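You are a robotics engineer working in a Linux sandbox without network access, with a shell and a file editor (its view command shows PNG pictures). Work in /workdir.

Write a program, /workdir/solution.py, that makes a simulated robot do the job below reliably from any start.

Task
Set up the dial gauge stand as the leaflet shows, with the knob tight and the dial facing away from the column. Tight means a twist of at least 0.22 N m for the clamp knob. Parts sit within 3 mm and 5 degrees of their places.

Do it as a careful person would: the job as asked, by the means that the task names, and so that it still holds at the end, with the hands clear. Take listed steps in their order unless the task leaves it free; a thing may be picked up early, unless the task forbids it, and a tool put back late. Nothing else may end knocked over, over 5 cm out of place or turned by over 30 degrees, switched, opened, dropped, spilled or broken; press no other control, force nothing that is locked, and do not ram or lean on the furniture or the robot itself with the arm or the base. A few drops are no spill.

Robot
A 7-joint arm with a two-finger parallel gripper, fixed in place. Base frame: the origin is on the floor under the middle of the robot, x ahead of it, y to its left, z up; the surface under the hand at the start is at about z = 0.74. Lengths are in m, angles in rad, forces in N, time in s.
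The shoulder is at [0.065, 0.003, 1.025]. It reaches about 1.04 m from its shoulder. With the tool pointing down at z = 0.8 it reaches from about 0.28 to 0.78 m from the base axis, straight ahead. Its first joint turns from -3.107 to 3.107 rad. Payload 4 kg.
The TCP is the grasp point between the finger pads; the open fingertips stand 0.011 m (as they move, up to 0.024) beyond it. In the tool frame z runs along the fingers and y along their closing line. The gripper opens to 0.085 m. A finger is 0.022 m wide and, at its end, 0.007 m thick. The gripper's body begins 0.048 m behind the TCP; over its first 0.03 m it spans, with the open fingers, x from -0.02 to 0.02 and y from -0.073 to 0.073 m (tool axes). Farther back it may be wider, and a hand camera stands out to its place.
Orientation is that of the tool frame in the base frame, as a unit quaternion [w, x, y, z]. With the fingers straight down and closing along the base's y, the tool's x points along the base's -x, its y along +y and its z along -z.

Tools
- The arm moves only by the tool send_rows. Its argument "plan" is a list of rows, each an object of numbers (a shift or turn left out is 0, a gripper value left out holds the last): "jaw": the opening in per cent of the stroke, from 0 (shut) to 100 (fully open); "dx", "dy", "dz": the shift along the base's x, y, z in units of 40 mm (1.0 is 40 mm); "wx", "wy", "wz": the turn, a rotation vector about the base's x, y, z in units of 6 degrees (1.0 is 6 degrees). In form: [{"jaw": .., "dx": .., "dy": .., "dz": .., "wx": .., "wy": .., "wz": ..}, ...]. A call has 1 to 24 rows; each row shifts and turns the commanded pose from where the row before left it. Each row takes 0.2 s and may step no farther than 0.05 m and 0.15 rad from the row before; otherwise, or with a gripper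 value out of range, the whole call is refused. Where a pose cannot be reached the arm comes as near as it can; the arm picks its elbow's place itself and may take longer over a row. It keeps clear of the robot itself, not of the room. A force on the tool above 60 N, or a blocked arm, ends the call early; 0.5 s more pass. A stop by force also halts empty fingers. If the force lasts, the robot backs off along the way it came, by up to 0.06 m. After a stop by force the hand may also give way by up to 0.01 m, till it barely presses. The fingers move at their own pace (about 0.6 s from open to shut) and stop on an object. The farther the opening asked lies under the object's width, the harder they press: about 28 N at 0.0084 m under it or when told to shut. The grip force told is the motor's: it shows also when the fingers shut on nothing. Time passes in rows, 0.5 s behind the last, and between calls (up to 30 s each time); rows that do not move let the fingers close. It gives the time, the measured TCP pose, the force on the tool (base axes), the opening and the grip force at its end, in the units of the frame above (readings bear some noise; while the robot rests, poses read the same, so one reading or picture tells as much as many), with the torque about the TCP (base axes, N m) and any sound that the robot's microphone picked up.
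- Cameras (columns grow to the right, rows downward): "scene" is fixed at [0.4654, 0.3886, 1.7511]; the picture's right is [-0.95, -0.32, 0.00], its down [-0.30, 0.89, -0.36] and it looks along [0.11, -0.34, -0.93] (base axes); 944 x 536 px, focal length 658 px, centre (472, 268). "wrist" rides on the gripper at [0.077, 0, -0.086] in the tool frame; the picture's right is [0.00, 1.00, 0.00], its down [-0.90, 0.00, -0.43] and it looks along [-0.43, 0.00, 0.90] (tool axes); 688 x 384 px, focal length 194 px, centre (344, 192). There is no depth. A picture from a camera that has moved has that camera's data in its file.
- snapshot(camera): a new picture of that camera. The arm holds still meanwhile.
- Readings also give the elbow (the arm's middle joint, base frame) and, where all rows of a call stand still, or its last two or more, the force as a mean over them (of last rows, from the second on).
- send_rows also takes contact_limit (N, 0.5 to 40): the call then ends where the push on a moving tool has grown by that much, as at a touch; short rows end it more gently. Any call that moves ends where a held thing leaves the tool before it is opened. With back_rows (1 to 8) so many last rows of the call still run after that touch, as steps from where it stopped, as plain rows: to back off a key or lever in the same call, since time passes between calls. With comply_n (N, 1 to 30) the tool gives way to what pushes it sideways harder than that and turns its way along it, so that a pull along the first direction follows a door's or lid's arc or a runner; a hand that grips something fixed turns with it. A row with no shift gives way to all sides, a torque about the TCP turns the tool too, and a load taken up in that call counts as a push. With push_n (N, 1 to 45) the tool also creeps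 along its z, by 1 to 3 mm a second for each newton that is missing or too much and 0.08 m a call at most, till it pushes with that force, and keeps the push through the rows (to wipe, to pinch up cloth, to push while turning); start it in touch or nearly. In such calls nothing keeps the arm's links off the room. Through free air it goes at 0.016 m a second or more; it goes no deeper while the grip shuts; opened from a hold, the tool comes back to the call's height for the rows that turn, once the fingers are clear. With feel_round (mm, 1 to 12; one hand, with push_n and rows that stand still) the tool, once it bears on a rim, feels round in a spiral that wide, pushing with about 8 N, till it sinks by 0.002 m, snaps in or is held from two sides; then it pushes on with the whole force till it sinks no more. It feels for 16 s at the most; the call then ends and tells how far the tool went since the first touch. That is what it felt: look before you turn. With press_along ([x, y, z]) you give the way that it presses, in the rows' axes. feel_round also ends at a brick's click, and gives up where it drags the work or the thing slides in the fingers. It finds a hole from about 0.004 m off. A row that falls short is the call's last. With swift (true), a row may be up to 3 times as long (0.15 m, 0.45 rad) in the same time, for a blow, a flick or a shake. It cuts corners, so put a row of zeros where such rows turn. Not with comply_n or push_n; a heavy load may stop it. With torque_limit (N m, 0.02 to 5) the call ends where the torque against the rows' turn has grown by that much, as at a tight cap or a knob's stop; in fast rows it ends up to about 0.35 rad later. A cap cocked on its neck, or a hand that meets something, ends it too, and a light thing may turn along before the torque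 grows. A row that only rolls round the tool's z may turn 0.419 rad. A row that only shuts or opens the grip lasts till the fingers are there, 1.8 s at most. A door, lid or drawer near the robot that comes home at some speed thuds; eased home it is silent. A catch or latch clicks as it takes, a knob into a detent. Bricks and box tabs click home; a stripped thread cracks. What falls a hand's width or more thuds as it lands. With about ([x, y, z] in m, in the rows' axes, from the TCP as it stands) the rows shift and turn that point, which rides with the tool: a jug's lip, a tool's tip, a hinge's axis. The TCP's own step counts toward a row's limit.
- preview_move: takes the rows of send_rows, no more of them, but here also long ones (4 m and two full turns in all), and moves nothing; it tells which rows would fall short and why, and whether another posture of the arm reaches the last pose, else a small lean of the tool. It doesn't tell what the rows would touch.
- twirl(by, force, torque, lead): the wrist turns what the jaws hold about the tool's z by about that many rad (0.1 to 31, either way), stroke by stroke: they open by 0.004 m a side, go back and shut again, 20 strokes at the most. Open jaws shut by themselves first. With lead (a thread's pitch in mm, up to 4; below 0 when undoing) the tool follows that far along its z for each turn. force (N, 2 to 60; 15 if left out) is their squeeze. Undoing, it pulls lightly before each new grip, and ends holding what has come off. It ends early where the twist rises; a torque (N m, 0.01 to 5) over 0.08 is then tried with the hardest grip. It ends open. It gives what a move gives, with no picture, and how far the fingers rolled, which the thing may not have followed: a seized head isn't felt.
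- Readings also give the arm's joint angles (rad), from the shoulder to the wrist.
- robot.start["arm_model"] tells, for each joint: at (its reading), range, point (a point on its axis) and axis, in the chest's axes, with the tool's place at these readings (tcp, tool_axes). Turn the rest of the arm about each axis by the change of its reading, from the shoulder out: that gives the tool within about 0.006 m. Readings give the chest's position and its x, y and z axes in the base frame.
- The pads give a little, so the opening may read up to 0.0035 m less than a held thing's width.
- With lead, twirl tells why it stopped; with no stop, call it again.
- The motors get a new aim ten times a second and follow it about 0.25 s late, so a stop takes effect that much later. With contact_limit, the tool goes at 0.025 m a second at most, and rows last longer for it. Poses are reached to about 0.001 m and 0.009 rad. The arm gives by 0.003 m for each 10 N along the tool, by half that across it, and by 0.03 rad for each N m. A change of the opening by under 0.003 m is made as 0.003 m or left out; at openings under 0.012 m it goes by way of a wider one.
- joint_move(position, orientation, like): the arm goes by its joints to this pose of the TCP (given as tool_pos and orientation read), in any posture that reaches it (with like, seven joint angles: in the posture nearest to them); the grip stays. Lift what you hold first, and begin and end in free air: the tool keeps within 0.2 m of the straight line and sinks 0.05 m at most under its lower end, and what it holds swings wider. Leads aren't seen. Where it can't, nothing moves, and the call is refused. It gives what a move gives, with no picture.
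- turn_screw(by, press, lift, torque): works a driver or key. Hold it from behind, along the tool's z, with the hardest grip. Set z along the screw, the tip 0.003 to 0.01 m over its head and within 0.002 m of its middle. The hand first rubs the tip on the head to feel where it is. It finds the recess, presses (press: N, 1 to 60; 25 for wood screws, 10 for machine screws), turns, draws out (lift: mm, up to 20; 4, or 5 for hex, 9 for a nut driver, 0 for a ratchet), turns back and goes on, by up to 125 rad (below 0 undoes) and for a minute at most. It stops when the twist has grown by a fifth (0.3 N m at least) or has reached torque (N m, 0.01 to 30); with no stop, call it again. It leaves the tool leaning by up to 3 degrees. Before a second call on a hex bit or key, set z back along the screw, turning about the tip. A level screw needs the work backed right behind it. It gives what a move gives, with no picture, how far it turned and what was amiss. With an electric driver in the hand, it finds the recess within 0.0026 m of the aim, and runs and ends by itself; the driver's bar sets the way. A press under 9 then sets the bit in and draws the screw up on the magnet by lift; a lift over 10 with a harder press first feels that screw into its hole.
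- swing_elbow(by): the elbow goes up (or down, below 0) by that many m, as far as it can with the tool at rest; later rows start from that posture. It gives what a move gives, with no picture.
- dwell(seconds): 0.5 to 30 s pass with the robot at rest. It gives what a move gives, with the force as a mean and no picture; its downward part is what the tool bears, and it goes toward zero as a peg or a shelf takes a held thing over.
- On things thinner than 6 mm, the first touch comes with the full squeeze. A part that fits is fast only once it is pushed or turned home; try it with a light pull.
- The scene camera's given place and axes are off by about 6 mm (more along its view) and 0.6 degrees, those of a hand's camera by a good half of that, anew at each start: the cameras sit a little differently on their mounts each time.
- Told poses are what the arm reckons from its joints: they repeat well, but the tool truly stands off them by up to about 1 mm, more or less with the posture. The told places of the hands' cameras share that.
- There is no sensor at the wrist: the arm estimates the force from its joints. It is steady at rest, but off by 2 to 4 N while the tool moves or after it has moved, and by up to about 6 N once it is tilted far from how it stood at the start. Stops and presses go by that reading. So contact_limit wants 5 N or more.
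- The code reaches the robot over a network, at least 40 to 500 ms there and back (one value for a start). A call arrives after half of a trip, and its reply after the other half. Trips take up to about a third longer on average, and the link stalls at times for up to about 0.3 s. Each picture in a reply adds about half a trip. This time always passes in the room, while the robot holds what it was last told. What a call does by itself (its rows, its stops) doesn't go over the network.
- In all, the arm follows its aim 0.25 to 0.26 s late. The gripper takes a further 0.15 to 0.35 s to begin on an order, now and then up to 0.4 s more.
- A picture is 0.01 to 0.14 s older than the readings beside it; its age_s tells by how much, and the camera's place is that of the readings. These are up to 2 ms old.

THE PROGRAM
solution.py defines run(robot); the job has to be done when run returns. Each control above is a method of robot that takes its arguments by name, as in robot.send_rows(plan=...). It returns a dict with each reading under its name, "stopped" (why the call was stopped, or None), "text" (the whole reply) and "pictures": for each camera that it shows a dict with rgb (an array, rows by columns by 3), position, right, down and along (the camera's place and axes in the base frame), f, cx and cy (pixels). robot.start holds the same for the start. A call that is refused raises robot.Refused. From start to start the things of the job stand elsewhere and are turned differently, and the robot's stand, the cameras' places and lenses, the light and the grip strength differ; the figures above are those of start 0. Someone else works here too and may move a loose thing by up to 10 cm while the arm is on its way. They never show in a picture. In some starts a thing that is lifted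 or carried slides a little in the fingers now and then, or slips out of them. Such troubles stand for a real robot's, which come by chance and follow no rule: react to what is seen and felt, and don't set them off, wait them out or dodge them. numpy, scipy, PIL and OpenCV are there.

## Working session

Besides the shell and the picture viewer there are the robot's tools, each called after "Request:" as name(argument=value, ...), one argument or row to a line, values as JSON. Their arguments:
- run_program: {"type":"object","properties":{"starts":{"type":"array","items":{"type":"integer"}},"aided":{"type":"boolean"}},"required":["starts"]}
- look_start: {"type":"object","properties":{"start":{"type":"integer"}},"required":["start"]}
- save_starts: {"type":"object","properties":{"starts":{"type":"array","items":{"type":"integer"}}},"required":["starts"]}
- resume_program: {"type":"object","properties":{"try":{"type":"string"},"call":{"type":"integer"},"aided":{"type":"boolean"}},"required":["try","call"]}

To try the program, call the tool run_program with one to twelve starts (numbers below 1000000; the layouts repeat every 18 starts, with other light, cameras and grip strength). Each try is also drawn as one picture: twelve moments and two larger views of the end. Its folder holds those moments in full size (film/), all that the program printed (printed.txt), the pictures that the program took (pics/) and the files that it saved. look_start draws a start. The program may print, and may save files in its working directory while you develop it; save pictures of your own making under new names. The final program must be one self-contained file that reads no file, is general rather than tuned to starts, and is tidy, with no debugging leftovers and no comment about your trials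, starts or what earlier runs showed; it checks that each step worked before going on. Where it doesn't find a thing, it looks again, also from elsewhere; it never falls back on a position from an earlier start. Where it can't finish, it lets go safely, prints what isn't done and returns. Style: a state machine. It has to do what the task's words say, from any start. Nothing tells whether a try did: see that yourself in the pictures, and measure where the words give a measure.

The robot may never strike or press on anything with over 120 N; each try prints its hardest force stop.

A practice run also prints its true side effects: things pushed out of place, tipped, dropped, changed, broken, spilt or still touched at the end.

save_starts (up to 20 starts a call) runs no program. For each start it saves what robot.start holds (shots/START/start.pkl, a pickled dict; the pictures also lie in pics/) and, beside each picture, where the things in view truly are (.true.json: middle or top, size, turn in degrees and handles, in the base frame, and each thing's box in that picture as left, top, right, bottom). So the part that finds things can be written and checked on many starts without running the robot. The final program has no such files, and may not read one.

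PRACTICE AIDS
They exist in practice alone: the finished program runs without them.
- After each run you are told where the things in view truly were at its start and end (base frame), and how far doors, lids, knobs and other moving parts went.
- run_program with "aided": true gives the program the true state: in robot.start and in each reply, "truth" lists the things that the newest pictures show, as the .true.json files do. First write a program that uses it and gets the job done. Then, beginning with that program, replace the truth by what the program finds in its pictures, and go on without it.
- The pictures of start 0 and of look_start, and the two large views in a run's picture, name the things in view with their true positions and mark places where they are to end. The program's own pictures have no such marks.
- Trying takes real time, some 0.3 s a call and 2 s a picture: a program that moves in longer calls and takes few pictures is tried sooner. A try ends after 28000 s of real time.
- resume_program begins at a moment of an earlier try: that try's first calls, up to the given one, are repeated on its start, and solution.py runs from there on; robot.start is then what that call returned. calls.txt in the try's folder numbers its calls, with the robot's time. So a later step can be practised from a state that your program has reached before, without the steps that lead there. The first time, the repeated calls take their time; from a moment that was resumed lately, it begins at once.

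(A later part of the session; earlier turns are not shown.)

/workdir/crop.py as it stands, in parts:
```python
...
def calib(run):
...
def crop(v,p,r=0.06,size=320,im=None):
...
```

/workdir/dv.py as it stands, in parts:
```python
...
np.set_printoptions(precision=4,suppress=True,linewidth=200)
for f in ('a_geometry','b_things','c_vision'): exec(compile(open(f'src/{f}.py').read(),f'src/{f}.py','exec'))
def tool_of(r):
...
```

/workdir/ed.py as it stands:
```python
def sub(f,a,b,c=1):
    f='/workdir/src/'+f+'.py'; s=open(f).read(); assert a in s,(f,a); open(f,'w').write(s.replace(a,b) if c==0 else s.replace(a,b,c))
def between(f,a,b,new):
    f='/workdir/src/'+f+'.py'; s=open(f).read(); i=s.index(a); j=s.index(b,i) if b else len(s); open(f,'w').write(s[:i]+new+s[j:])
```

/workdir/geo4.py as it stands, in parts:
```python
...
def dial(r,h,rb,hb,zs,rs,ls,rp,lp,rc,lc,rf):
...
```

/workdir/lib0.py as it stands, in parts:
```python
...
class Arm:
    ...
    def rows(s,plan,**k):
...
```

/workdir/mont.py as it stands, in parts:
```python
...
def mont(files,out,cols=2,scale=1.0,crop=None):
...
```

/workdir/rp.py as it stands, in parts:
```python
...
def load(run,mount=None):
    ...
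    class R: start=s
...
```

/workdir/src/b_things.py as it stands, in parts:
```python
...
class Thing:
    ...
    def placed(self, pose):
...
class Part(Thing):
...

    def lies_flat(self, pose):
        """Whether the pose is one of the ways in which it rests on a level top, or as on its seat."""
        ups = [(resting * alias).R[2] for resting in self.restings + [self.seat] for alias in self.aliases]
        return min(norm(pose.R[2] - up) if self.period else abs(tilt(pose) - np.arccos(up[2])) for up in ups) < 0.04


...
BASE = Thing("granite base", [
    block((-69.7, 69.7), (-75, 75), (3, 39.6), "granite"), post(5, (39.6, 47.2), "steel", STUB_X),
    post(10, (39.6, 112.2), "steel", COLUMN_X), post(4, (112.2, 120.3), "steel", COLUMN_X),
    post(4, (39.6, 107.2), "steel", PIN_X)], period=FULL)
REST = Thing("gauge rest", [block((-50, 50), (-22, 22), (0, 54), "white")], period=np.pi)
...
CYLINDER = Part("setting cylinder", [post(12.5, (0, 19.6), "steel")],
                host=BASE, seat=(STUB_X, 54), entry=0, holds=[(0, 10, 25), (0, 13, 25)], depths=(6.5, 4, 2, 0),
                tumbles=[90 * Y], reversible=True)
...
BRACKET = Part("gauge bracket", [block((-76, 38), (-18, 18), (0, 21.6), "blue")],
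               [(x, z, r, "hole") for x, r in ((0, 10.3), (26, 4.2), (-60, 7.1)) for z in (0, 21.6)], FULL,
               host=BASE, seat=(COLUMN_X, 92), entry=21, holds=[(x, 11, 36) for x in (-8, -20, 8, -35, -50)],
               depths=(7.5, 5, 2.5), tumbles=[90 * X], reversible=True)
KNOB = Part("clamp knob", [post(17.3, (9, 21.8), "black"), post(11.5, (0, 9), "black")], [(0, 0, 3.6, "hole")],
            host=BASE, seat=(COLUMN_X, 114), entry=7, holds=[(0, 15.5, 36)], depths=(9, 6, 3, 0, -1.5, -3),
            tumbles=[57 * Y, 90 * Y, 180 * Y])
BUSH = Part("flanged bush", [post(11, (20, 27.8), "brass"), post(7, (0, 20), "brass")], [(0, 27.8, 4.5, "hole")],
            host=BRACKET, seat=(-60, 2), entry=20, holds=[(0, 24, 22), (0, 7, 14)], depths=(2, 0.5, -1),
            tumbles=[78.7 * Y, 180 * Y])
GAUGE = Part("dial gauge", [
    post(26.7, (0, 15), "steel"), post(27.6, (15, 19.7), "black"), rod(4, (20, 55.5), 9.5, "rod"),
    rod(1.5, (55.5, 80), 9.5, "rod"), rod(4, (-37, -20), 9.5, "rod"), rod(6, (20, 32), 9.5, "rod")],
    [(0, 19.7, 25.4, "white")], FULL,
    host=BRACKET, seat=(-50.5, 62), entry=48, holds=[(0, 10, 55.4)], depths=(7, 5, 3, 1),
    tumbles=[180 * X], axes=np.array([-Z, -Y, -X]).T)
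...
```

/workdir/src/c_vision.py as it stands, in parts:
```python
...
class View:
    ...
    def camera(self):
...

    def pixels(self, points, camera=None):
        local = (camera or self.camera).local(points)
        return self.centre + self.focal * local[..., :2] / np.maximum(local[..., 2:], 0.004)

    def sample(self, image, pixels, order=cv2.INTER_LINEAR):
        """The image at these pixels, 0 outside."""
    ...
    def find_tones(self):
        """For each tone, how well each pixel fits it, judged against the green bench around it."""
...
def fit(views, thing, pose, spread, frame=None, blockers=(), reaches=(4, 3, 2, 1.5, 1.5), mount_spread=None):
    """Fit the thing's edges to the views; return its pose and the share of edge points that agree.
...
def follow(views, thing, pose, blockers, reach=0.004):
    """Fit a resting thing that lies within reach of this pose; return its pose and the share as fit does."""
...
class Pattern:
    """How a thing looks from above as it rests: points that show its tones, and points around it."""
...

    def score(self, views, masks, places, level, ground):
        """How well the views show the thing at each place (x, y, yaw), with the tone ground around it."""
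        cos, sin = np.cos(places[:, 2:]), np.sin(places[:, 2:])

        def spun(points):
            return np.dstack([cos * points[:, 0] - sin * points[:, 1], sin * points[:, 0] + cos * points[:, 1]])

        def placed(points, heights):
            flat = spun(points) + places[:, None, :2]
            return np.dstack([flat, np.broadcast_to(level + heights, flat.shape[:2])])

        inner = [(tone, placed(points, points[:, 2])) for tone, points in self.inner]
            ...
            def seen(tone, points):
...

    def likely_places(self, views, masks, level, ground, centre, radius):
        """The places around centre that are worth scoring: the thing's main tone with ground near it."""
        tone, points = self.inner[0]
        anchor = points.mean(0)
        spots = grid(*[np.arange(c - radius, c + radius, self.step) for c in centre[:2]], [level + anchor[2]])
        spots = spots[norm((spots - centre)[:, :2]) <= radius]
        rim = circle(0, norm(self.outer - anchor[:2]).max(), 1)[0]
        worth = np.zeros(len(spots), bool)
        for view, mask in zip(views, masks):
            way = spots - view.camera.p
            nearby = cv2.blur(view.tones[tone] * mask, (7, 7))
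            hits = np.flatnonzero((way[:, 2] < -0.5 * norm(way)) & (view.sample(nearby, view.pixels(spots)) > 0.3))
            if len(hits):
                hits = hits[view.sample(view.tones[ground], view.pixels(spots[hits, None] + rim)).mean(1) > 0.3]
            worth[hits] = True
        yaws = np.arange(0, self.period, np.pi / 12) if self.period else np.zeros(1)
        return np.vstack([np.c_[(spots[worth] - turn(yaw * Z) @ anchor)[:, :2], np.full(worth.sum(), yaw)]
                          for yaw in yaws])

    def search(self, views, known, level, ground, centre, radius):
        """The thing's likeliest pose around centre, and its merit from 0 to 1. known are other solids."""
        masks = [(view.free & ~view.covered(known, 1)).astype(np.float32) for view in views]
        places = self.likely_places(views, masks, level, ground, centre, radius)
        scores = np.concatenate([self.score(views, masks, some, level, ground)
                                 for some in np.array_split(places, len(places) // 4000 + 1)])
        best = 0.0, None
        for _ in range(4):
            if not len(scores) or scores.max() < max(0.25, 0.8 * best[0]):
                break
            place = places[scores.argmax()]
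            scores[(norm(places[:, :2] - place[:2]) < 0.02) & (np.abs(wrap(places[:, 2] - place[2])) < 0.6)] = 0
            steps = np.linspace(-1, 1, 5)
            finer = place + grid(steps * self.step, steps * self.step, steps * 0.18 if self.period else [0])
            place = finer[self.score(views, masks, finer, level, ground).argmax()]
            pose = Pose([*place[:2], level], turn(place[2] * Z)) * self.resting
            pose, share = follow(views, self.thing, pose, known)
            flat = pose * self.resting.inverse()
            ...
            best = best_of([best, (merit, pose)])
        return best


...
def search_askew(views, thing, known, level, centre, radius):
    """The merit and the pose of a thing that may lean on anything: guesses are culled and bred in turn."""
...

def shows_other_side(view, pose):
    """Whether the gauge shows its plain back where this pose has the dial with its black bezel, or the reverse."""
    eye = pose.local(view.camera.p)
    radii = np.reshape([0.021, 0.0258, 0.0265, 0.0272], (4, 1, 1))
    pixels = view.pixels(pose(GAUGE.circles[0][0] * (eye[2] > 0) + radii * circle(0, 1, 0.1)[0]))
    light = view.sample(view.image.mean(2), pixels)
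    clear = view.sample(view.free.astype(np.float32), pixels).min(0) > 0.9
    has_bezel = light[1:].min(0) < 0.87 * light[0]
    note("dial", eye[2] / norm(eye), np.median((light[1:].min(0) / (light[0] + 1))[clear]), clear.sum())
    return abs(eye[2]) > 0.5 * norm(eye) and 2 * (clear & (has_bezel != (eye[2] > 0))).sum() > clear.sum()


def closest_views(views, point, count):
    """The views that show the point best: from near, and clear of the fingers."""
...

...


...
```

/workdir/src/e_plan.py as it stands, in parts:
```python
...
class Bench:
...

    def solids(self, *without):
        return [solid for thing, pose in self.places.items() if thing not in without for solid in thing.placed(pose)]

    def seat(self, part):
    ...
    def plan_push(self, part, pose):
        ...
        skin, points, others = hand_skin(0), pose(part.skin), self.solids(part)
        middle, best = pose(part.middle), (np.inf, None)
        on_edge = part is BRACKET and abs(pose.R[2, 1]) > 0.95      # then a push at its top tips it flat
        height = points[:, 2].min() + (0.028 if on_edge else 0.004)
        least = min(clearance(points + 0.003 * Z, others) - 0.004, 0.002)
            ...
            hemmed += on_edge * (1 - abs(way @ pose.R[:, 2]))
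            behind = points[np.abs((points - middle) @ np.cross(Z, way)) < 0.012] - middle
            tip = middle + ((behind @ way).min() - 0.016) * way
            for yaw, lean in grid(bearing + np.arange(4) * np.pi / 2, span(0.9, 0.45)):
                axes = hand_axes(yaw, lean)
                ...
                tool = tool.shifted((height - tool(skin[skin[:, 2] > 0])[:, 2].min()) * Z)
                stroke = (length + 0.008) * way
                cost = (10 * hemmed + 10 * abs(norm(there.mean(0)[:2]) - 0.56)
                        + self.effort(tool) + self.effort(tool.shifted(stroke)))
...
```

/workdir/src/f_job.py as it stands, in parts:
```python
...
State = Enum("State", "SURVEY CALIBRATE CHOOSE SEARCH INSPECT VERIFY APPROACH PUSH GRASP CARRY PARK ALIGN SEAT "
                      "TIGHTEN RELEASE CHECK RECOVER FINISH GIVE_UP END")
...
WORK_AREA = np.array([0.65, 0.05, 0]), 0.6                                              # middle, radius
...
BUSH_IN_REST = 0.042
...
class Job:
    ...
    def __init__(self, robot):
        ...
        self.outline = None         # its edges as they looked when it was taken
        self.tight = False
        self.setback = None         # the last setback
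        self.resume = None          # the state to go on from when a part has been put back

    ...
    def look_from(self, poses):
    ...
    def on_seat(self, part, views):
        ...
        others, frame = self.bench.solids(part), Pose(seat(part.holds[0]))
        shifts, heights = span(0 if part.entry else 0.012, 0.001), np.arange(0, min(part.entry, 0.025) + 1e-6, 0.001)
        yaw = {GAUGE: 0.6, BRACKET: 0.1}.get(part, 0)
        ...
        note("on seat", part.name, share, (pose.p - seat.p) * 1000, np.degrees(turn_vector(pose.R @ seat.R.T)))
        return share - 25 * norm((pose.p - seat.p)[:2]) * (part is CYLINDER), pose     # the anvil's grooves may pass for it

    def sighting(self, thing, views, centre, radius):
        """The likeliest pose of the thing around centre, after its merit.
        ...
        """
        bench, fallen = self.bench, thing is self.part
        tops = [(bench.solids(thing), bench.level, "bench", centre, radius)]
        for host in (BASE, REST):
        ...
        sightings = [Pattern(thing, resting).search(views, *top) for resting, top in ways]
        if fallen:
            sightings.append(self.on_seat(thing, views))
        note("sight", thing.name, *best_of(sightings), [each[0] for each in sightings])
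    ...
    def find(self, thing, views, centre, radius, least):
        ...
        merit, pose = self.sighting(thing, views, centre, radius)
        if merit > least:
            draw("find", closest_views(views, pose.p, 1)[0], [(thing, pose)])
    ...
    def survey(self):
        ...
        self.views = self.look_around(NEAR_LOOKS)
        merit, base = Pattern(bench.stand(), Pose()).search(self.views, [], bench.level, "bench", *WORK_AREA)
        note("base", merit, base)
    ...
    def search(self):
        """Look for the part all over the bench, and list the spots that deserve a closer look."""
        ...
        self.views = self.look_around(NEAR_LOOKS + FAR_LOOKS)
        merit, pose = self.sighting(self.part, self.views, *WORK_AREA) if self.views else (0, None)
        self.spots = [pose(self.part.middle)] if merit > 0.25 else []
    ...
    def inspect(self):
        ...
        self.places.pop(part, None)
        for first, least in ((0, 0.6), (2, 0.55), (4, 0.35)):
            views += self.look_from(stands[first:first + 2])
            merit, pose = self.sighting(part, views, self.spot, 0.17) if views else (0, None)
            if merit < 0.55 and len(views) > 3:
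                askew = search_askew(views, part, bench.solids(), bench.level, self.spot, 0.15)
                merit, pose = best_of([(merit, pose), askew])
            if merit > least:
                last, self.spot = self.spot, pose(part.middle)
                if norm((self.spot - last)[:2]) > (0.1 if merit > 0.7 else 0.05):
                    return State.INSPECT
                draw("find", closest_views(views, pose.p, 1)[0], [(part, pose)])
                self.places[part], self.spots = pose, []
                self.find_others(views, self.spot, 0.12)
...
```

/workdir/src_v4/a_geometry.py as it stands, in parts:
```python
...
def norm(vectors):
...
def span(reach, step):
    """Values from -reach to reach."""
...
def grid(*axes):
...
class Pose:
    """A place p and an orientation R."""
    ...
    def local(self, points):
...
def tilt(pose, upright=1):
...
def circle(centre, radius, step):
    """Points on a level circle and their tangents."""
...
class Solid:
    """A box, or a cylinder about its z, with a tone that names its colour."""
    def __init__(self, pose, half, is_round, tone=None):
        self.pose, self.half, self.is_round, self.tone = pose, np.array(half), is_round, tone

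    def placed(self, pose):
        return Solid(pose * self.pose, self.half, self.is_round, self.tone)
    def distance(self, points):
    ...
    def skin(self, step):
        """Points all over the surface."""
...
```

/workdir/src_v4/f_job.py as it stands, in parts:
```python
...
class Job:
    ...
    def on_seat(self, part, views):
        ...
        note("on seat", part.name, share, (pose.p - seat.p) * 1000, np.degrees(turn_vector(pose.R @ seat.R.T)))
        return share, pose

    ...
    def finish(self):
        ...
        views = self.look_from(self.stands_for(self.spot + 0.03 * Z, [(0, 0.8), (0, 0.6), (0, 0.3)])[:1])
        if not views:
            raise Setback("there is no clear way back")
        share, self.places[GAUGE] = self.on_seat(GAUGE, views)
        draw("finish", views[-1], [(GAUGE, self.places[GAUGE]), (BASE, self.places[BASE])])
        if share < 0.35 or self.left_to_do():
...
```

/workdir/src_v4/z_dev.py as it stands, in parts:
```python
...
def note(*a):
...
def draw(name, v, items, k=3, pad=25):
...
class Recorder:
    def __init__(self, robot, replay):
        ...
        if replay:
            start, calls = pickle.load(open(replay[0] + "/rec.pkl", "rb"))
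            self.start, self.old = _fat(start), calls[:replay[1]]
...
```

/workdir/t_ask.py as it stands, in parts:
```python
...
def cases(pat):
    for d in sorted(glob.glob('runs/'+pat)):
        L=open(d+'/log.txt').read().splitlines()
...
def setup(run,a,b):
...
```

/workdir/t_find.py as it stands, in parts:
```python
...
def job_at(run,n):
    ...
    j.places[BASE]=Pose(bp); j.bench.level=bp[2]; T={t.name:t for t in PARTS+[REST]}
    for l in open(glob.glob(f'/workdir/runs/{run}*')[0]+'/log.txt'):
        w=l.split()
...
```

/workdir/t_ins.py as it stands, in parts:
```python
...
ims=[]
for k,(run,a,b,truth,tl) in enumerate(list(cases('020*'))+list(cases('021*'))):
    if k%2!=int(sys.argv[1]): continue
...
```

View /workdir/v/m.png

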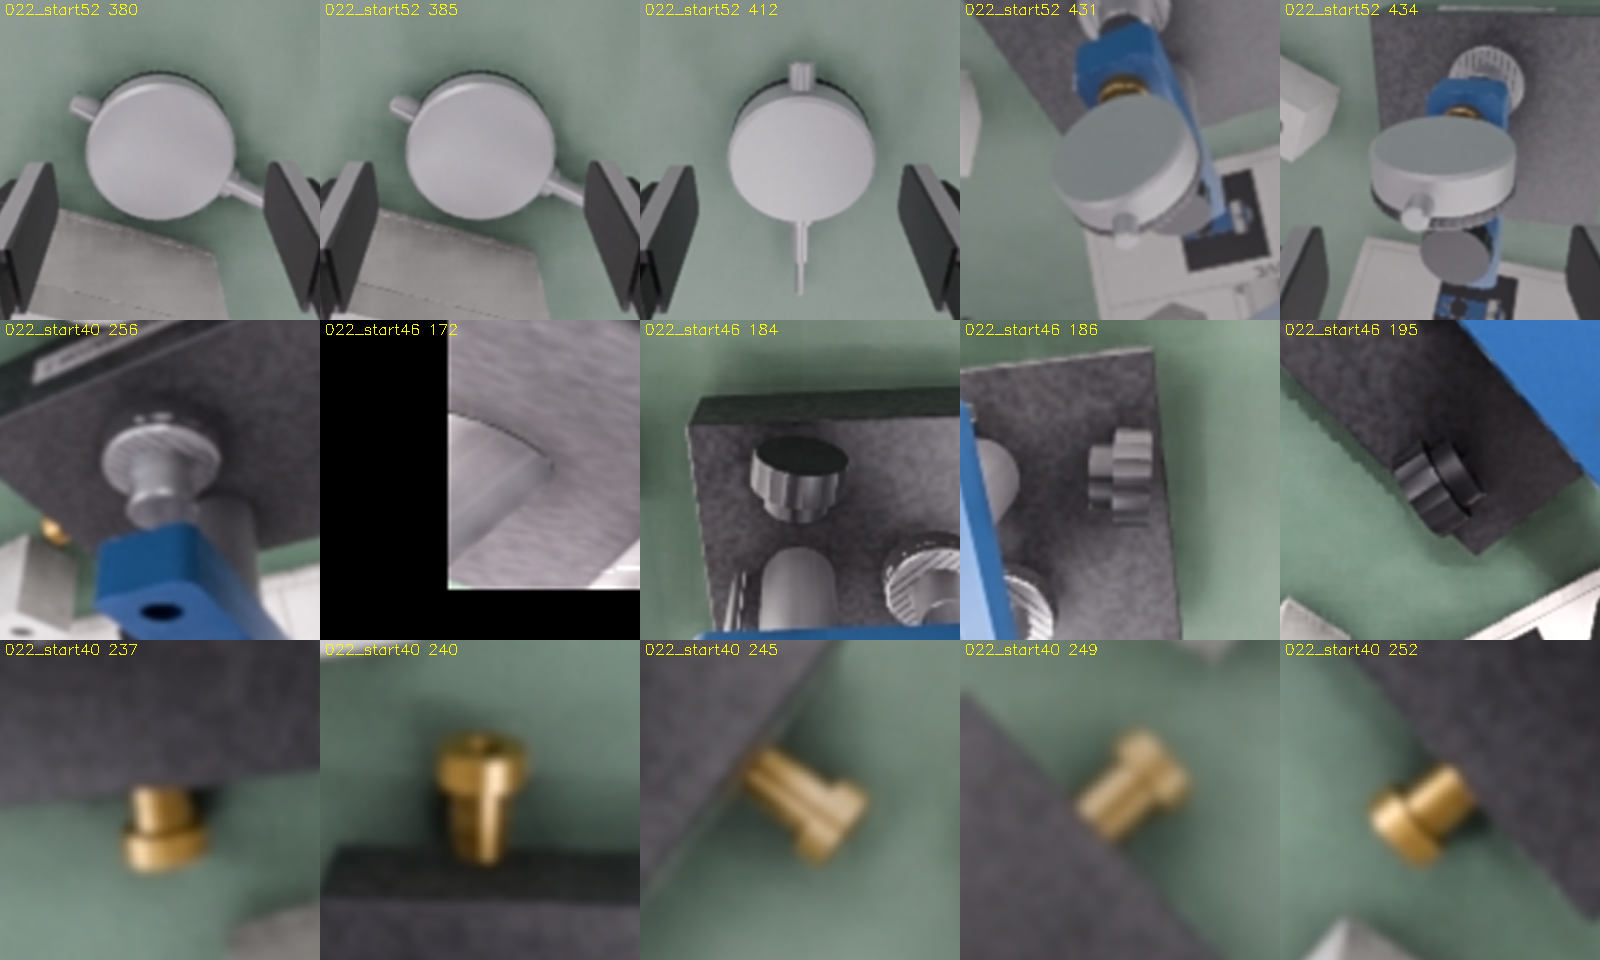

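```bash
cd /workdir && cat > t_dial.py <<'EOF'
from t_find import *
ims=[]; rows=[]
for d in sorted(glob.glob('runs/02[0-2]*')+glob.glob('runs/016*')):
    if not os.path.exists(d+'/rec.pkl'): continue
    L=open(d+'/log.txt').read().splitlines(); pose=None; part=None; todo=[]
    for l in L:
        q=re.search(r'^\d+ (?:find|sight) dial gauge (?:False )?([\d.]+) P\[([^|]*)\|x \[([^\]]*)\] z \[([^\]]*)\]',l)
        if q and float(q[1])>.4:
            x,z=[np.array(q[k].split(),float) for k in (3,4)]
            pose=Pose(np.array(q[2].split(),float),Rotation.from_matrix(np.array([x,np.cross(z,x),z]).T).as_matrix())
        q=re.search(r'^\d+ STATE (\w+) (\w+ \w+)',l)
        if q: part=q[2]
        if q and q[1] in('PARK','SEAT') and part=='dial gauge': pose=None
        if part=='dial gauge' and ' hover ' in l and pose and float(l.split()[2])>.4: todo.append((int(l.split()[0]),pose))
        if part=='dial gauge' and 'on seat dial' in l and l is [x for x in L if 'on seat dial' in x][-1] and 'set up' in open(d+'/printed.txt').read():
            m,bp=calib(d[5:]); todo.append((int(l.split()[0]),Pose(bp)*BRACKET.seat*GAUGE.seat))
    if not todo: continue
    a,V,C=load(d[5:],calib(d[5:])[0])
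    for n,pose in todo:
        if n not in V: continue
        v=V[n]()
        pose,sh=follow([v],GAUGE,pose,[]) if abs(pose.R[2,2])>.9 else fit([v],GAUGE,pose,[.002,.002,.002,0,0,.05])
        eye=pose.local(v.camera.p); radii=np.arange(0,.031,.0004).reshape(-1,1,1)
        px=v.pixels(pose(GAUGE.circles[0][0]*(eye[2]>0)+radii*circle(0,1,.03)[0]))
        rows.append((d[5:],n,eye[2]/norm(eye),norm(eye),sh,v.sample(v.image,px),v.sample(v.free.astype(np.float32),px)))
        im=crop(v,pose(GAUGE.middle),.04,130); cv2.putText(im,str(len(rows)-1),(2,12),0,.45,(0,255,255),1); ims.append(im)
pickle.dump(rows,open('/tmp/dial.pkl','wb')); mont(ims,'v/m.png',12)
EOF
python t_dial.py
```

```text
(no output)
```

View /workdir/v/m.png

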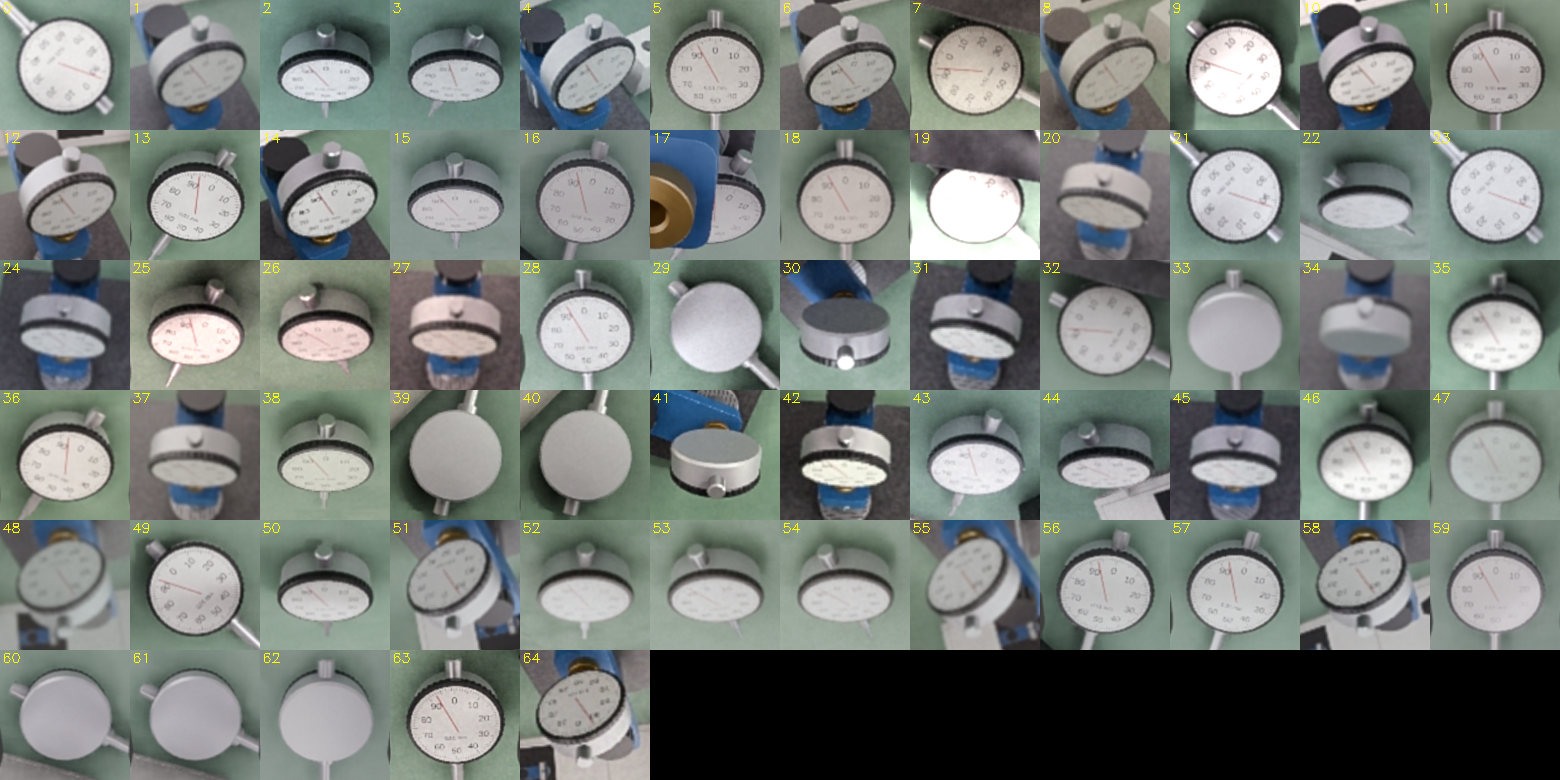

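```bash
cd /workdir && cat > /tmp/t.py <<'EOF'
import pickle,numpy as np
rows=pickle.load(open('/tmp/dial.pkl','rb')); back={29,30,33,34,39,40,41,60,61,62}
r=np.arange(0,.031,.0004)
amp=np.zeros(len(r))
out=[]
for k,(run,n,c,dist,sh,im,free) in enumerate(rows):
    g=np.log(im[...,1]+10); F=np.abs(np.fft.rfft(g,axis=1))/g.shape[1]
    if k not in back: amp+=F[:,10]
    ring=g[(r>.0145)&(r<.0195)].mean(0); f=np.abs(np.fft.rfft(ring))/len(ring)
    noise=np.sqrt(np.mean(f[[7,8,9,11,12,13]]**2))
    light=im.mean(2); inner=light[(r>.020)&(r<.023)].mean(0); val=light[(r>.0253)&(r<.0274)].min(0); outer=light[(r>.0285)].max(0)
    v1=np.median(val/inner); v2=np.median(val/np.minimum(inner,outer)); 
    out.append((k in back,k,c,dist,sh,1000*f[10],1000*noise,v1,v2))
print((amp*1000/55).round())
for o in sorted(out,key=lambda o:(o[0],o[5])): print('%d %2d c%.2f d%.2f sh%.2f f10 %.1f noise %.1f v1 %.2f v2 %.2f'%o)
EOF
python /tmp/t.py
```

```text
[ 0.  0.  0.  0.  1.  1.  1.  2.  2.  2.  3.  3.  3.  3.  3.  3.  4.  4.
  4.  5.  5.  5.  5.  4.  4.  4.  3.  3.  3.  3.  3.  3.  3.  4.  6. 10.
 15. 20. 23. 25. 28. 30. 31. 31. 29. 27. 25. 22. 19. 14.  9.  6.  5.  4.
  4.  3.  2.  2.  3.  3.  3.  3.  4.  4.  5.  6.  7.  8. 12. 14. 16. 19.
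 21. 21. 19. 18. 19. 19.]
0 20 c0.38 d0.23 sh0.72 f10 8.6 noise 2.1 v1 0.59 v2 1.08
0 37 c0.38 d0.23 sh0.76 f10 8.7 noise 1.6 v1 0.57 v2 1.10
0 22 c0.47 d0.17 sh0.75 f10 9.2 noise 1.7 v1 0.65 v2 1.07
0 52 c0.57 d0.16 sh0.74 f10 9.3 noise 1.3 v1 0.67 v2 1.07
0 24 c0.39 d0.24 sh0.81 f10 9.6 noise 2.0 v1 0.52 v2 1.23
0 31 c0.37 d0.23 sh0.75 f10 11.2 noise 2.1 v1 0.46 v2 1.23
0 27 c0.38 d0.23 sh0.77 f10 12.9 noise 2.4 v1 0.50 v2 1.16
0 45 c0.38 d0.23 sh0.73 f10 13.1 noise 2.1 v1 0.47 v2 1.25
0 53 c0.57 d0.16 sh0.69 f10 14.2 noise 1.5 v1 0.58 v2 0.98
0 54 c0.57 d0.16 sh0.70 f10 14.7 noise 1.4 v1 0.58 v2 0.97
0 47 c0.86 d0.16 sh0.72 f10 16.7 noise 2.5 v1 0.55 v2 0.82
0 44 c0.45 d0.16 sh0.66 f10 17.3 noise 4.4 v1 0.39 v2 1.14
0 59 c0.86 d0.15 sh0.81 f10 17.6 noise 3.7 v1 0.50 v2 0.75
0 43 c0.64 d0.16 sh0.74 f10 18.0 noise 2.2 v1 0.52 v2 1.02
0  8 c0.55 d0.19 sh0.69 f10 19.1 noise 2.5 v1 0.43 v2 0.80
0 42 c0.38 d0.24 sh0.75 f10 19.3 noise 2.9 v1 0.34 v2 1.27
0 48 c0.72 d0.22 sh0.55 f10 19.5 noise 2.0 v1 0.60 v2 0.76
0 17 c0.86 d0.15 sh0.26 f10 20.8 noise 13.7 v1 0.98 v2 0.99
0 55 c0.62 d0.22 sh0.55 f10 21.1 noise 4.2 v1 0.50 v2 0.84
0 50 c0.54 d0.17 sh0.67 f10 21.3 noise 3.1 v1 0.38 v2 0.91
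0 15 c0.56 d0.17 sh0.76 f10 21.7 noise 2.8 v1 0.53 v2 0.83
0 38 c0.55 d0.17 sh0.76 f10 22.3 noise 2.2 v1 0.52 v2 0.88
0  1 c0.57 d0.18 sh0.67 f10 23.3 noise 3.2 v1 0.46 v2 0.82
0 16 c0.86 d0.15 sh0.80 f10 24.1 noise 2.5 v1 0.38 v2 0.60
0  3 c0.56 d0.16 sh0.70 f10 26.4 noise 2.9 v1 0.36 v2 0.87
0 18 c0.87 d0.15 sh0.81 f10 26.6 noise 3.4 v1 0.37 v2 0.57
0  4 c0.52 d0.19 sh0.68 f10 26.9 noise 3.7 v1 0.34 v2 0.70
0  0 c1.00 d0.17 sh0.90 f10 28.1 noise 3.1 v1 0.34 v2 0.63
0  2 c0.56 d0.16 sh0.68 f10 28.2 noise 4.0 v1 0.34 v2 0.86
0 28 c0.86 d0.16 sh0.78 f10 29.0 noise 3.2 v1 0.43 v2 0.71
0 57 c0.88 d0.16 sh0.81 f10 29.1 noise 3.7 v1 0.34 v2 0.52
0 26 c0.55 d0.16 sh0.63 f10 29.1 noise 3.2 v1 0.35 v2 0.90
0 35 c0.80 d0.16 sh0.48 f10 29.2 noise 4.9 v1 0.42 v2 0.79
0 51 c0.67 d0.22 sh0.66 f10 29.7 noise 4.0 v1 0.44 v2 0.58
0 46 c0.80 d0.16 sh0.49 f10 29.8 noise 4.1 v1 0.41 v2 0.82
0 32 c0.96 d0.16 sh0.75 f10 29.8 noise 4.2 v1 0.38 v2 0.70
0 23 c1.00 d0.17 sh0.91 f10 30.0 noise 2.7 v1 0.34 v2 0.58
0 56 c0.88 d0.16 sh0.80 f10 30.0 noise 3.3 v1 0.35 v2 0.60
0 12 c0.57 d0.18 sh0.69 f10 31.4 noise 3.9 v1 0.37 v2 0.68
0 25 c0.64 d0.16 sh0.71 f10 31.9 noise 4.3 v1 0.42 v2 0.88
0  6 c0.59 d0.18 sh0.71 f10 32.2 noise 3.2 v1 0.34 v2 0.62
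0 36 c0.80 d0.16 sh0.72 f10 32.4 noise 4.1 v1 0.27 v2 0.55
0  5 c0.87 d0.15 sh0.81 f10 33.0 noise 3.5 v1 0.34 v2 0.54
0 19 c0.87 d0.15 sh0.61 f10 33.5 noise 3.5 v1 0.40 v2 0.73
0 14 c0.59 d0.18 sh0.44 f10 33.9 noise 9.4 v1 0.33 v2 0.97
0 21 c1.00 d0.17 sh0.86 f10 34.4 noise 3.8 v1 0.28 v2 0.55
0 11 c0.85 d0.15 sh0.79 f10 36.6 noise 3.8 v1 0.24 v2 0.42
0 58 c0.70 d0.22 sh0.66 f10 36.7 noise 4.1 v1 0.35 v2 0.55
0 49 c0.96 d0.16 sh0.83 f10 37.7 noise 3.2 v1 0.27 v2 0.50
0 13 c0.80 d0.15 sh0.79 f10 37.7 noise 4.8 v1 0.23 v2 0.44
0 10 c0.58 d0.18 sh0.66 f10 38.1 noise 4.0 v1 0.29 v2 0.87
0  7 c0.97 d0.16 sh0.87 f10 39.2 noise 5.7 v1 0.22 v2 0.47
0 63 c0.87 d0.15 sh0.87 f10 41.6 noise 5.0 v1 0.25 v2 0.45
0  9 c0.96 d0.15 sh0.78 f10 43.6 noise 4.5 v1 0.16 v2 0.60
0 64 c0.71 d0.22 sh0.71 f10 45.5 noise 5.6 v1 0.28 v2 0.37
1 29 c-0.96 d0.14 sh0.77 f10 0.1 noise 1.1 v1 0.69 v2 1.15
1 33 c0.86 d0.16 sh0.39 f10 0.2 noise 0.4 v1 0.76 v2 1.07
1 62 c0.87 d0.15 sh0.54 f10 0.2 noise 0.2 v1 0.75 v2 1.02
1 60 c-0.90 d0.13 sh0.81 f10 0.3 noise 0.5 v1 0.61 v2 1.09
1 61 c-0.90 d0.13 sh0.77 f10 0.3 noise 0.3 v1 0.61 v2 1.09
1 39 c-1.00 d0.15 sh0.69 f10 0.4 noise 0.6 v1 0.50 v2 1.12
1 34 c0.37 d0.24 sh0.61 f10 0.5 noise 0.8 v1 0.88 v2 1.08
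1 40 c-1.00 d0.15 sh0.70 f10 0.8 noise 0.5 v1 0.51 v2 1.11
1 41 c-0.41 d0.17 sh0.61 f10 1.0 noise 1.0 v1 0.91 v2 1.33
1 30 c-0.41 d0.17 sh0.62 f10 3.3 noise 2.0 v1 1.17 v2 1.21
```

```bash
cd /workdir && cat > /tmp/e6.py <<'EOF'
import sys; sys.path.insert(0,'/workdir')
from ed import *
between('c_vision','def shows_other_side','def closest_views','''def shows_other_side(view, pose):
    """Whether the gauge shows its plain back where this pose has the dial with its ten numbers, or the reverse."""
    eye = pose.local(view.camera.p)
    rings = np.linspace(0.015, 0.019, 5)[:, None, None] * circle(0, 1, 0.05)[0] + GAUGE.circles[0][0] * (eye[2] > 0)
    light = np.log(view.sample(view.image, view.pixels(pose(rings)))[..., 1] + 10).mean(0)
    ripples = np.abs(np.fft.rfft(light)) / len(light)
    note("dial", eye[2] / norm(eye), 1000 * ripples[10], 1000 * ripples[7:14].mean())
    if abs(eye[2]) < 0.35 * norm(eye):
        return False
    return ripples[10] < 0.003 if eye[2] > 0 else ripples[10] > max(0.005, 2 * ripples[7:14].mean())


''')
sub('f_job','''                draw("find", closest_views(views, pose.p, 1)[0], [(part, pose)])
                self.places[part], self.spots''','''                if part is GAUGE and shows_other_side(closest_views(views, self.spot, 1)[0], pose):
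                    pose = pose * GAUGE.restings[1]
                draw("find", closest_views(views, pose.p, 1)[0], [(part, pose)])
                self.places[part], self.spots''')
sub('f_job',"span(0 if part.entry else 0.012, 0.001)","span(0 if part.entry else 0.004, 0.001)")
sub('f_job',"""        return share - 25 * norm((pose.p - seat.p)[:2]) * (part is CYLINDER), pose     # the anvil's grooves may pass for it""","        return share, pose")
EOF
python /tmp/e6.py; grep -n "tones" src/*.py | cut -c1-170
```

```text
src/c_vision.py:16:        self.tones = self.find_tones()
src/c_vision.py:44:    def find_tones(self):
src/c_vision.py:199:    """How a thing looks from above as it rests: points that show its tones, and points around it."""
src/c_vision.py:211:        tones = np.full(len(plan), "", object)
src/c_vision.py:216:            tones[highest > top] = solid.tone
src/c_vision.py:222:            tones[(norm(off[:, :2]) < radius) & (np.abs(off[:, 2]) < 0.001)] = tone
src/c_vision.py:226:        for tone in sorted(set(tones[inner])):
src/c_vision.py:227:            chosen = shuffled(inner[tones[inner] == tone])
src/c_vision.py:261:            inside = sum(seen(view.tones[tone], points) for tone, points in inner)
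src/c_vision.py:262:            outside = seen(view.tones[ground], outer)
src/c_vision.py:282:            nearby = cv2.blur(view.tones[tone] * mask, (7, 7))
src/c_vision.py:285:                hits = hits[view.sample(view.tones[ground], view.pixels(spots[hits, None] + rim)).mean(1) > 0.3]
src/c_vision.py:319:        self.view, self.camera, self.tone = view, view.camera, view.tones[tone]
src/c_vision.py:435:            sums = sum(view.sample(np.dstack([view.tones[tone] * view.free, view.free]), view.pixels(points)).sum(1)
src/e_plan.py:177:        seen = sum(view.sample(np.dstack([view.tones["bench"] * view.free, view.free]), view.pixels(patch)).sum(1)
```

```bash
cd /workdir && cat > /tmp/e7.py <<'EOF'
import sys; sys.path.insert(0,'/workdir')
from ed import *
sub('c_vision','self.tones = self.find_tones()','self.tones = {name: np.rint(255 * fit).astype(np.uint8) for name, fit in self.find_tones().items()}')
sub('c_vision','''    def pixels(self, points, camera=None):''','''    def tone(self, name):
        return self.tones[name] / np.float32(255)

    def pixels(self, points, camera=None):''')
sub('c_vision','view.tones[tone]','view.tone(tone)',0)
sub('c_vision','view.tones[ground]','view.tone(ground)',0)
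sub('e_plan','view.tones["bench"]','view.tone("bench")')
sub('c_vision','''    def score(self, views, masks, places, level, ground):
        """How well the views show the thing at each place (x, y, yaw), with the tone ground around it."""
        cos, sin = np.cos(places[:, 2:]), np.sin(places[:, 2:])
''','''    def score(self, views, masks, places, ground):
        """How well the views show the thing at each place (x, y, yaw), with the solid ground around it."""
        cos, sin, level = np.cos(places[:, 2:]), np.sin(places[:, 2:]), ground.top
''')
sub('c_vision','''            outside = seen(view.tone(ground), outer)
            if ground == "granite":         # too like the parts in tone, so the step in colour must tell
''','''            outside = seen(view.tone(ground.tone), outer)
            if ground.tone != "bench":      # too like the parts in tone, so the step in colour must tell
''')
between('c_vision','    def likely_places','        rim = circle','''    def likely_places(self, views, masks, ground):
        """The places on the ground that are worth scoring: the thing's main tone with ground near it."""
        tone, points = self.inner[0]
        anchor, across = points.mean(0), span(norm(ground.half[:2]), self.step)
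        spots = ground.pose.p + grid(across, across, [ground.half[2]])
        spots = spots[ground.distance(spots) < 0.002] + anchor[2] * Z
''')
sub('c_vision','view.sample(view.tone(ground), view.pixels(spots[hits, None] + rim))','view.sample(view.tone(ground.tone), view.pixels(spots[hits, None] + rim))')
sub('c_vision','''    def search(self, views, known, level, ground, centre, radius):
        """The thing's likeliest pose around centre, and its merit from 0 to 1. known are other solids."""''','''    def search(self, views, known, ground):
        """The merit, from 0 to 1, of the thing's likeliest pose on the ground, and that pose. known are other solids."""''')
sub('c_vision','self.likely_places(views, masks, level, ground, centre, radius)','self.likely_places(views, masks, ground)')
sub('c_vision',', level, ground)',', ground)',0)
sub('c_vision','pose = Pose([*place[:2], level], turn','pose = Pose([*place[:2], ground.top], turn')
sub('a_geometry','''        self.pose, self.half, self.is_round, self.tone = pose, np.array(half), is_round, tone
''','''        self.pose, self.half, self.is_round, self.tone = pose, np.array(half), is_round, tone
        self.top = pose.p[2] + half[2]          # where it stands upright
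''')
sub('e_plan','''    def solids(self, *without):''','''    def patch(self, centre, radius, height=0.0, tone="bench"):
        """A round patch of the bench, or of a level top at this height above it."""
        return Solid(Pose([*centre[:2], self.level + height]), [radius, radius, 0], True, tone)

    def solids(self, *without):''')
between('f_job','        tops = [(bench.solids(thing)','        if fallen:\n            sightings','''        grounds = [(bench.solids(thing), bench.patch(centre, radius))]
        for host in (BASE, REST):
            if fallen and host in self.places and norm((self.places[host].p - centre)[:2]) < radius + 0.1:
                top, *others = host.placed(self.places[host])
                grounds.append((others + bench.solids(thing, host), top))
        ways = list(itertools.product(thing.restings if fallen else thing.restings[:1], grounds))
        if thing is BUSH:
            ways.append((Pose(), (bench.solids(BUSH, REST), bench.patch(centre, radius, BUSH_IN_REST, "white"))))
        sightings = [Pattern(thing, resting).search(views, *ground) for resting, ground in ways]
''')
sub('f_job','.search(self.views, [], bench.level, "bench", *WORK_AREA)','.search(self.views, [], bench.patch(*WORK_AREA))')
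# doubt
sub('f_job','''        for first, least in ((0, 0.6), (2, 0.55), (4, 0.35)):
            views += self.look_from(stands[first:first + 2])
''','''        for count, least in ((2, 0.6), (4, 0.55), (6, 0.35))[2 * self.doubtful:]:
            views += self.look_from(stands[len(views):count])
''')
sub('f_job','if merit < 0.55 and len(views) > 3:','if (merit < 0.55 or self.doubtful) and len(views) > 3:')
sub('f_job','''        self.tight = False
''','''        self.doubtful = False       # whether it did not look as expected from just before it
        self.tight = False
''')
EOF
python /tmp/e7.py; sed -i 's/    tones={.bench.:1}; free=1/    free=1\n    def tone(s,n): return 1/' t_plan.py; sed -i 's/v.tones\[\([^]]*\)\]/v.tone(\1)/g' rp.py; grep -n "def approach" -A32 src/f_job.py; cat t_det.py
```

```text
308:    def approach(self):
309-        """Plan the grip, go before it and make sure that the part still lies there."""
310-        bench, part, pose = self.bench, self.part, self.places[self.part]
311-        self.spot = pose(part.middle)
312-        fitting = bench.plan_fitting(part, pose)
313-        self.plan = fitting or bench.plan_parking(part, pose, bench.free_spot(part, pose, self.views))
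314-        if not self.plan:
315-            return State.PUSH
316-        self.offset = fitting and bench.seat(part).inverse() * fitting.goal
317-        pose = self.places[part] = self.plan.pose
318-        note("plan", "fit" if fitting else "park", self.plan.cost, pose * self.plan.grip, self.plan.goal * self.plan.grip)
319-        self.arm.grip(self.plan.grip.width + GAP)
320-        if not self.travel(bench.hover(part, pose, self.plan.grip)):
321-            raise Setback("there is no clear way to it")
322-        view = self.arm.look()
323-        seen, share = follow([view], part, pose, bench.solids(part))
324-        moved = norm(seen(part.skin) - pose(part.skin)).max()
325-        draw("hover", view, [(part, seen)])
326-        note("hover", share, moved * 1000, (seen.p - pose.p) * 1000, np.degrees(turn_vector(seen.R @ pose.R.T)[2]))
327-        if share < 0.42:
328-            return State.INSPECT
329-        if part is GAUGE and shows_other_side(view, seen):
330-            self.places[part] = seen * GAUGE.restings[1]
331-            return State.APPROACH
332-        self.places[part] = seen
333-        return State.GRASP if moved < 0.005 else State.APPROACH
334-
335-    def push(self):
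336-        """Push a part that the fingers cannot take where it lies out into the open."""
337-        arm, push = self.arm, self.bench.plan_push(self.part, self.places[self.part])
338-        if not push:
339-            raise Setback("there is no way to take it")
340-        tool, stroke = push
from dv import *
L=pickle.load(open('runs/008_start2/log.pkl','rb'))
for l in L[:3]:
    v=View(l[2],np.zeros(6),tool_of(l[1]),.085); c=tool_of(l[1]).inverse()*v.told; print(c.p,turn_vector(c.R@CAMERA_ON_TOOL.R.T))
t=time.time(); PAT={th:Pattern(th,Pose()) for th in PARTS+[BASE,REST]}; print('pat',time.time()-t)
ims=[]
for s in [2,3,4,5,7,9,11,12,13,14,15,16]:
    L=pickle.load(open(f'runs/008_start{s}/log.pkl','rb')); T={t['name']:t for l in L for t in l[3]}
    t=time.time(); m=np.zeros(6); V=[View(l[2],m,tool_of(l[1]),.085) for l in L]; out=[]; found={}
    c=np.array([.65,0.05,0]); ts=[time.time()-t]
    for th in [BASE,LEAFLET,BUSH,REST,BRACKET,GAUGE,KNOB,SLEEVE,ANVIL,CYLINDER]:
        t=time.time()
        known=[x for k,p in found.items() for x in k.placed(p)]
        if th is LEAFLET: sc,p=1,find_leaflet(V,.74,found[BASE].p)
        elif th is BUSH: sc,p=PAT[th].search(V,known,.782,'white',c,.6)
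        elif th is REST: sc,p=PAT[th].search(V,known,.74,'bench',found[BUSH].p,.05)
        else: sc,p=PAT[th].search(V,known,.74,'bench',c,.6)
        ts.append(time.time()-t)
        if p is None: out.append(th.name[-5:]+' none'); continue
        found[th]=p; tr=T.get({'granite base':'granite stand base'}.get(th.name,th.name))
        cen=p([-.019,0,0] if th is BRACKET else [.0215,0,0] if th is GAUGE else [0,0,0])
        e=norm(cen[:2]-tr['centre'][:2])*1000 if tr else -1
        yaw=np.degrees(np.arctan2(p.R[1,0],p.R[0,0])); dy=np.degrees(wrap(np.radians(yaw-tr['yaw']))) if tr and th.period else yaw*bool(th.period)
        out.append('%s %.2f %.0f'%(th.name[-5:],sc,e)+('/%.0f'%dy if th.period else ''))
    print(s,' | '.join(out),np.round(ts,1).sum())
    if s in (3,12,14,13): ims.append(overlay(V[3],list(found.items()),1,whole=True)); ims.append((np.dstack([V[3].tones['blue']+V[3].tones['black']*.6,V[3].tones['bench']*.6,V[3].tones['steel']])*V[3].free[...,None]*255).clip(0,255).astype(np.uint8))
print(np.round(ts,2))
mont(ims,'v/m.png',2)
```

```bash
cd /workdir && cat > /tmp/e8.py <<'EOF'
import sys; sys.path.insert(0,'/workdir')
from ed import *
sub('f_job','''        if share < 0.42:
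            return State.INSPECT
        if part is GAUGE and shows_other_side(view, seen):''','''        if share < 0.42:                    # unless a long second look has just borne it out
            self.doubtful = not self.doubtful
            return State.INSPECT if self.doubtful else State.GRASP
        self.doubtful = False
        if part is GAUGE and shows_other_side(view, seen):''')
between('f_job','            merit, pose = self.sighting(part, views, self.spot, 0.17)','            if merit > least:','''            merit, pose = self.sighting(part, views, self.spot, 0.17)
            if merit < (0.75 if self.doubtful else 0.55) and len(views) > 3:
                other, askew = search_askew(views, part, bench.solids(), bench.level, self.spot, 0.15)
                if other > merit:
                    merit, pose = other, pose if pose and part.lies_alike(pose, askew) else askew
''')
sub('f_job','self.sighting(self.part, self.views, *WORK_AREA) if self.views else (0, None)','self.sighting(self.part, self.views, *WORK_AREA)')
sub('f_job','''        bench, fallen = self.bench, thing is self.part
''','''        if not views:
            return 0.0, None
        bench, fallen = self.bench, thing is self.part
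''')
sub('b_things','''    def lies_flat(self''','''    def lies_alike(self, pose, other):
        return norm(pose(self.middle) - other(self.middle)) < 0.004 and abs(pose.R[:, 2] @ other.R[:, 2]) > 0.99

    def lies_flat(self''')
sub('e_plan','''            behind = points[np.abs((points - middle) @ np.cross(Z, way)) < 0.012] - middle
            tip = middle + ((behind @ way).min() - 0.016) * way
''','''            rear, bulk = ((each[np.abs(each @ np.cross(Z, way)) < 0.012] @ way).min()
                          for each in (points - middle, body - middle))
            tip, stroke = middle + (rear - 0.016) * way, (bulk - rear + length + 0.008) * way
''')
sub('e_plan','''                stroke = (length + 0.008) * way
''','')
sub('e_plan','''        middle, best = pose(part.middle), (np.inf, None)
''','''        middle, best = pose(part.middle), (np.inf, None)
        body = np.vstack([solid.skin(0.008) for solid in part.placed(pose)[:2]])        # without the gauge's stem
''')
EOF
python /tmp/e8.py; sed -i "s/list(cases('020\*'))+list(cases('021\*'))/list(cases('02[012]*'))/" t_ins.py t_ask.py; sed -i "s/for d in sorted(glob.glob('runs\/'+pat)):/for d in [d for d in sorted(glob.glob('runs\/'+pat)) if os.path.exists(d+'\/rec.pkl')]:/" t_ask.py
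cat > /tmp/t.py <<'EOF'
import sys; sys.path.insert(0,'/workdir')
from t_ask import *
import inspect as I
for run,a,b,truth in (('022_start46',177,195,[0.711,-0.068,0.798]),('021_start44',None,None,None),('021_start46',None,None,None)):
    if a is None: run,a,b,truth,_=[c for c in cases(run) if 'knob' in [l for l in open(f'runs/{run}/log.txt') if l.startswith('%d DROPPED'%c[1])][0]][0]
    j,views=setup(run,a,b); truth=np.array(truth)
    for tone in ('black','paper'):
        KNOB.solids[0].tone=tone
        if os.path.exists('/tmp/rp/log.txt'): os.remove('/tmp/rp/log.txt')
        for n in (4,6):
            m,p=search_askew(views[:n],KNOB,j.bench.solids(),j.bench.level,truth+[.02,.03,0],.15)
            print(run,tone,len(views[:n]),'%.2f'%m,((p(KNOB.middle)-truth)*1000).round(),np.degrees(tilt(p)).round())
        print(''.join(l[:75]+'\n' for l in open('/tmp/rp/log.txt').readlines()[-8:-4]))
EOF
python /tmp/t.py
```

```text
022_start46 black 4 -0.00 [-51.  48. -29.] 28.0
022_start46 black 6 -0.00 [-52.  48. -21.] 30.0
0   askew -0.1188 0.6562 -17.9 P[0.6624 -0.0266 0.7641|x [-0.98 -0.09 -0.17
0   askew 0.03674 0 -17.99 P[0.6579 -0.0276 0.7593|x [-0.91 -0.38  0.18] z 
0   askew 0.1752 0 -18.2 P[0.7094 -0.0354 0.7536|x [ 0.28 -0.6   0.75] z [0
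0   askew 0.1606 0 -18.09 P[0.7160 -0.0136 0.7527|x [0.78 0.22 0.59] z [-0.

022_start46 paper 4 0.00 [-51.  47. -18.] 147.0
022_start46 paper 6 0.00 [-59.  54.  -8.] 32.0
0   askew 0.4027 0.7778 -6.479 P[0.6490 -0.0199 0.7778|x [-0.67 -0.6   0.44
0   askew 0.5789 0.6084 -18.18 P[0.6551 -0.0145 0.7858|x [-0.17  0.61 -0.77
0   askew 0.5159 0.7203 -8.156 P[0.6486 -0.0212 0.7770|x [-0.66 -0.56  0.5 
0   askew 0.3791 0.6507 -16.99 P[0.6568 -0.0118 0.7898|x [ 0.72  0.67 -0.15

021_start44 black 4 -0.00 [105.  86.  17.] 178.0
021_start44 black 6 -0.00 [92. 69.  7.] 74.0
0   askew 0.1308 0.4257 -18.06 P[0.6946 0.0385 0.7602|x [0.09 0.33 0.94] z 
0   askew 0.1131 0.275 -18.18 P[0.6949 0.0380 0.7590|x [0.06 0.32 0.95] z [
0   askew 0.1591 0 -18.13 P[0.7102 0.0264 0.7620|x [-0.3  -0.52  0.8 ] z [-
0   askew 0.1218 0.3634 -18.27 P[0.7013 0.0505 0.7748|x [ 0.65 -0.1   0.76]

021_start44 paper 4 0.10 [122. -74.  12.] 17.0
021_start44 paper 6 0.30 [122. -74.  11.] 19.0
0   askew 0.7123 0.4357 -2.33 P[0.7330 -0.1211 0.7556|x [-0.57  0.76 -0.29]
0   askew 0.9686 0.4271 -2.618 P[0.7328 -0.1215 0.7554|x [ 0.52  0.85 -0.1 
0   askew 0.9805 0.4318 -3.164 P[0.7330 -0.1222 0.7551|x [ 0.54  0.83 -0.1 
0   askew 1.022 0.4377 -3.702 P[0.7338 -0.1216 0.7546|x [ 0.54  0.84 -0.07]

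021_start46 black 4 0.04 [ 1. -1.  4.] 12.0
021_start46 black 4 0.04 [ 1. -1.  4.] 12.0
0   askew 0.5539 0.6807 -1.271 P[0.7169 -0.0415 0.7797|x [-0.62  0.78  0.13
0   askew 0.5402 0.6646 -1.333 P[0.7171 -0.0417 0.7795|x [-0.63  0.77  0.1 
0   askew 0.5526 0.6572 -1.101 P[0.7169 -0.0418 0.7797|x [-0.62  0.78  0.11
0   askew 0.4232 0.7156 -1.456 P[0.7187 -0.0431 0.7791|x [0.81 0.57 0.16] z

021_start46 paper 4 -0.01 [ 1. -0.  4.] 2.0
021_start46 paper 4 -0.01 [ 1. -0.  4.] 2.0
0   askew 0.3756 0.8388 -0.04059 P[0.7157 -0.0442 0.7790|x [-0.7  -0.72  0.
0   askew 0.4545 0.8169 0.2859 P[0.7159 -0.0443 0.7791|x [-0.72 -0.69  0.01
0   askew 0.4638 0.817 0.357 P[0.7160 -0.0445 0.7792|x [-0.73 -0.68  0.01] 
0   askew 0.4423 0.676 -1.227 P[0.7169 -0.0417 0.7796|x [0.08 0.98 0.18] z 
```

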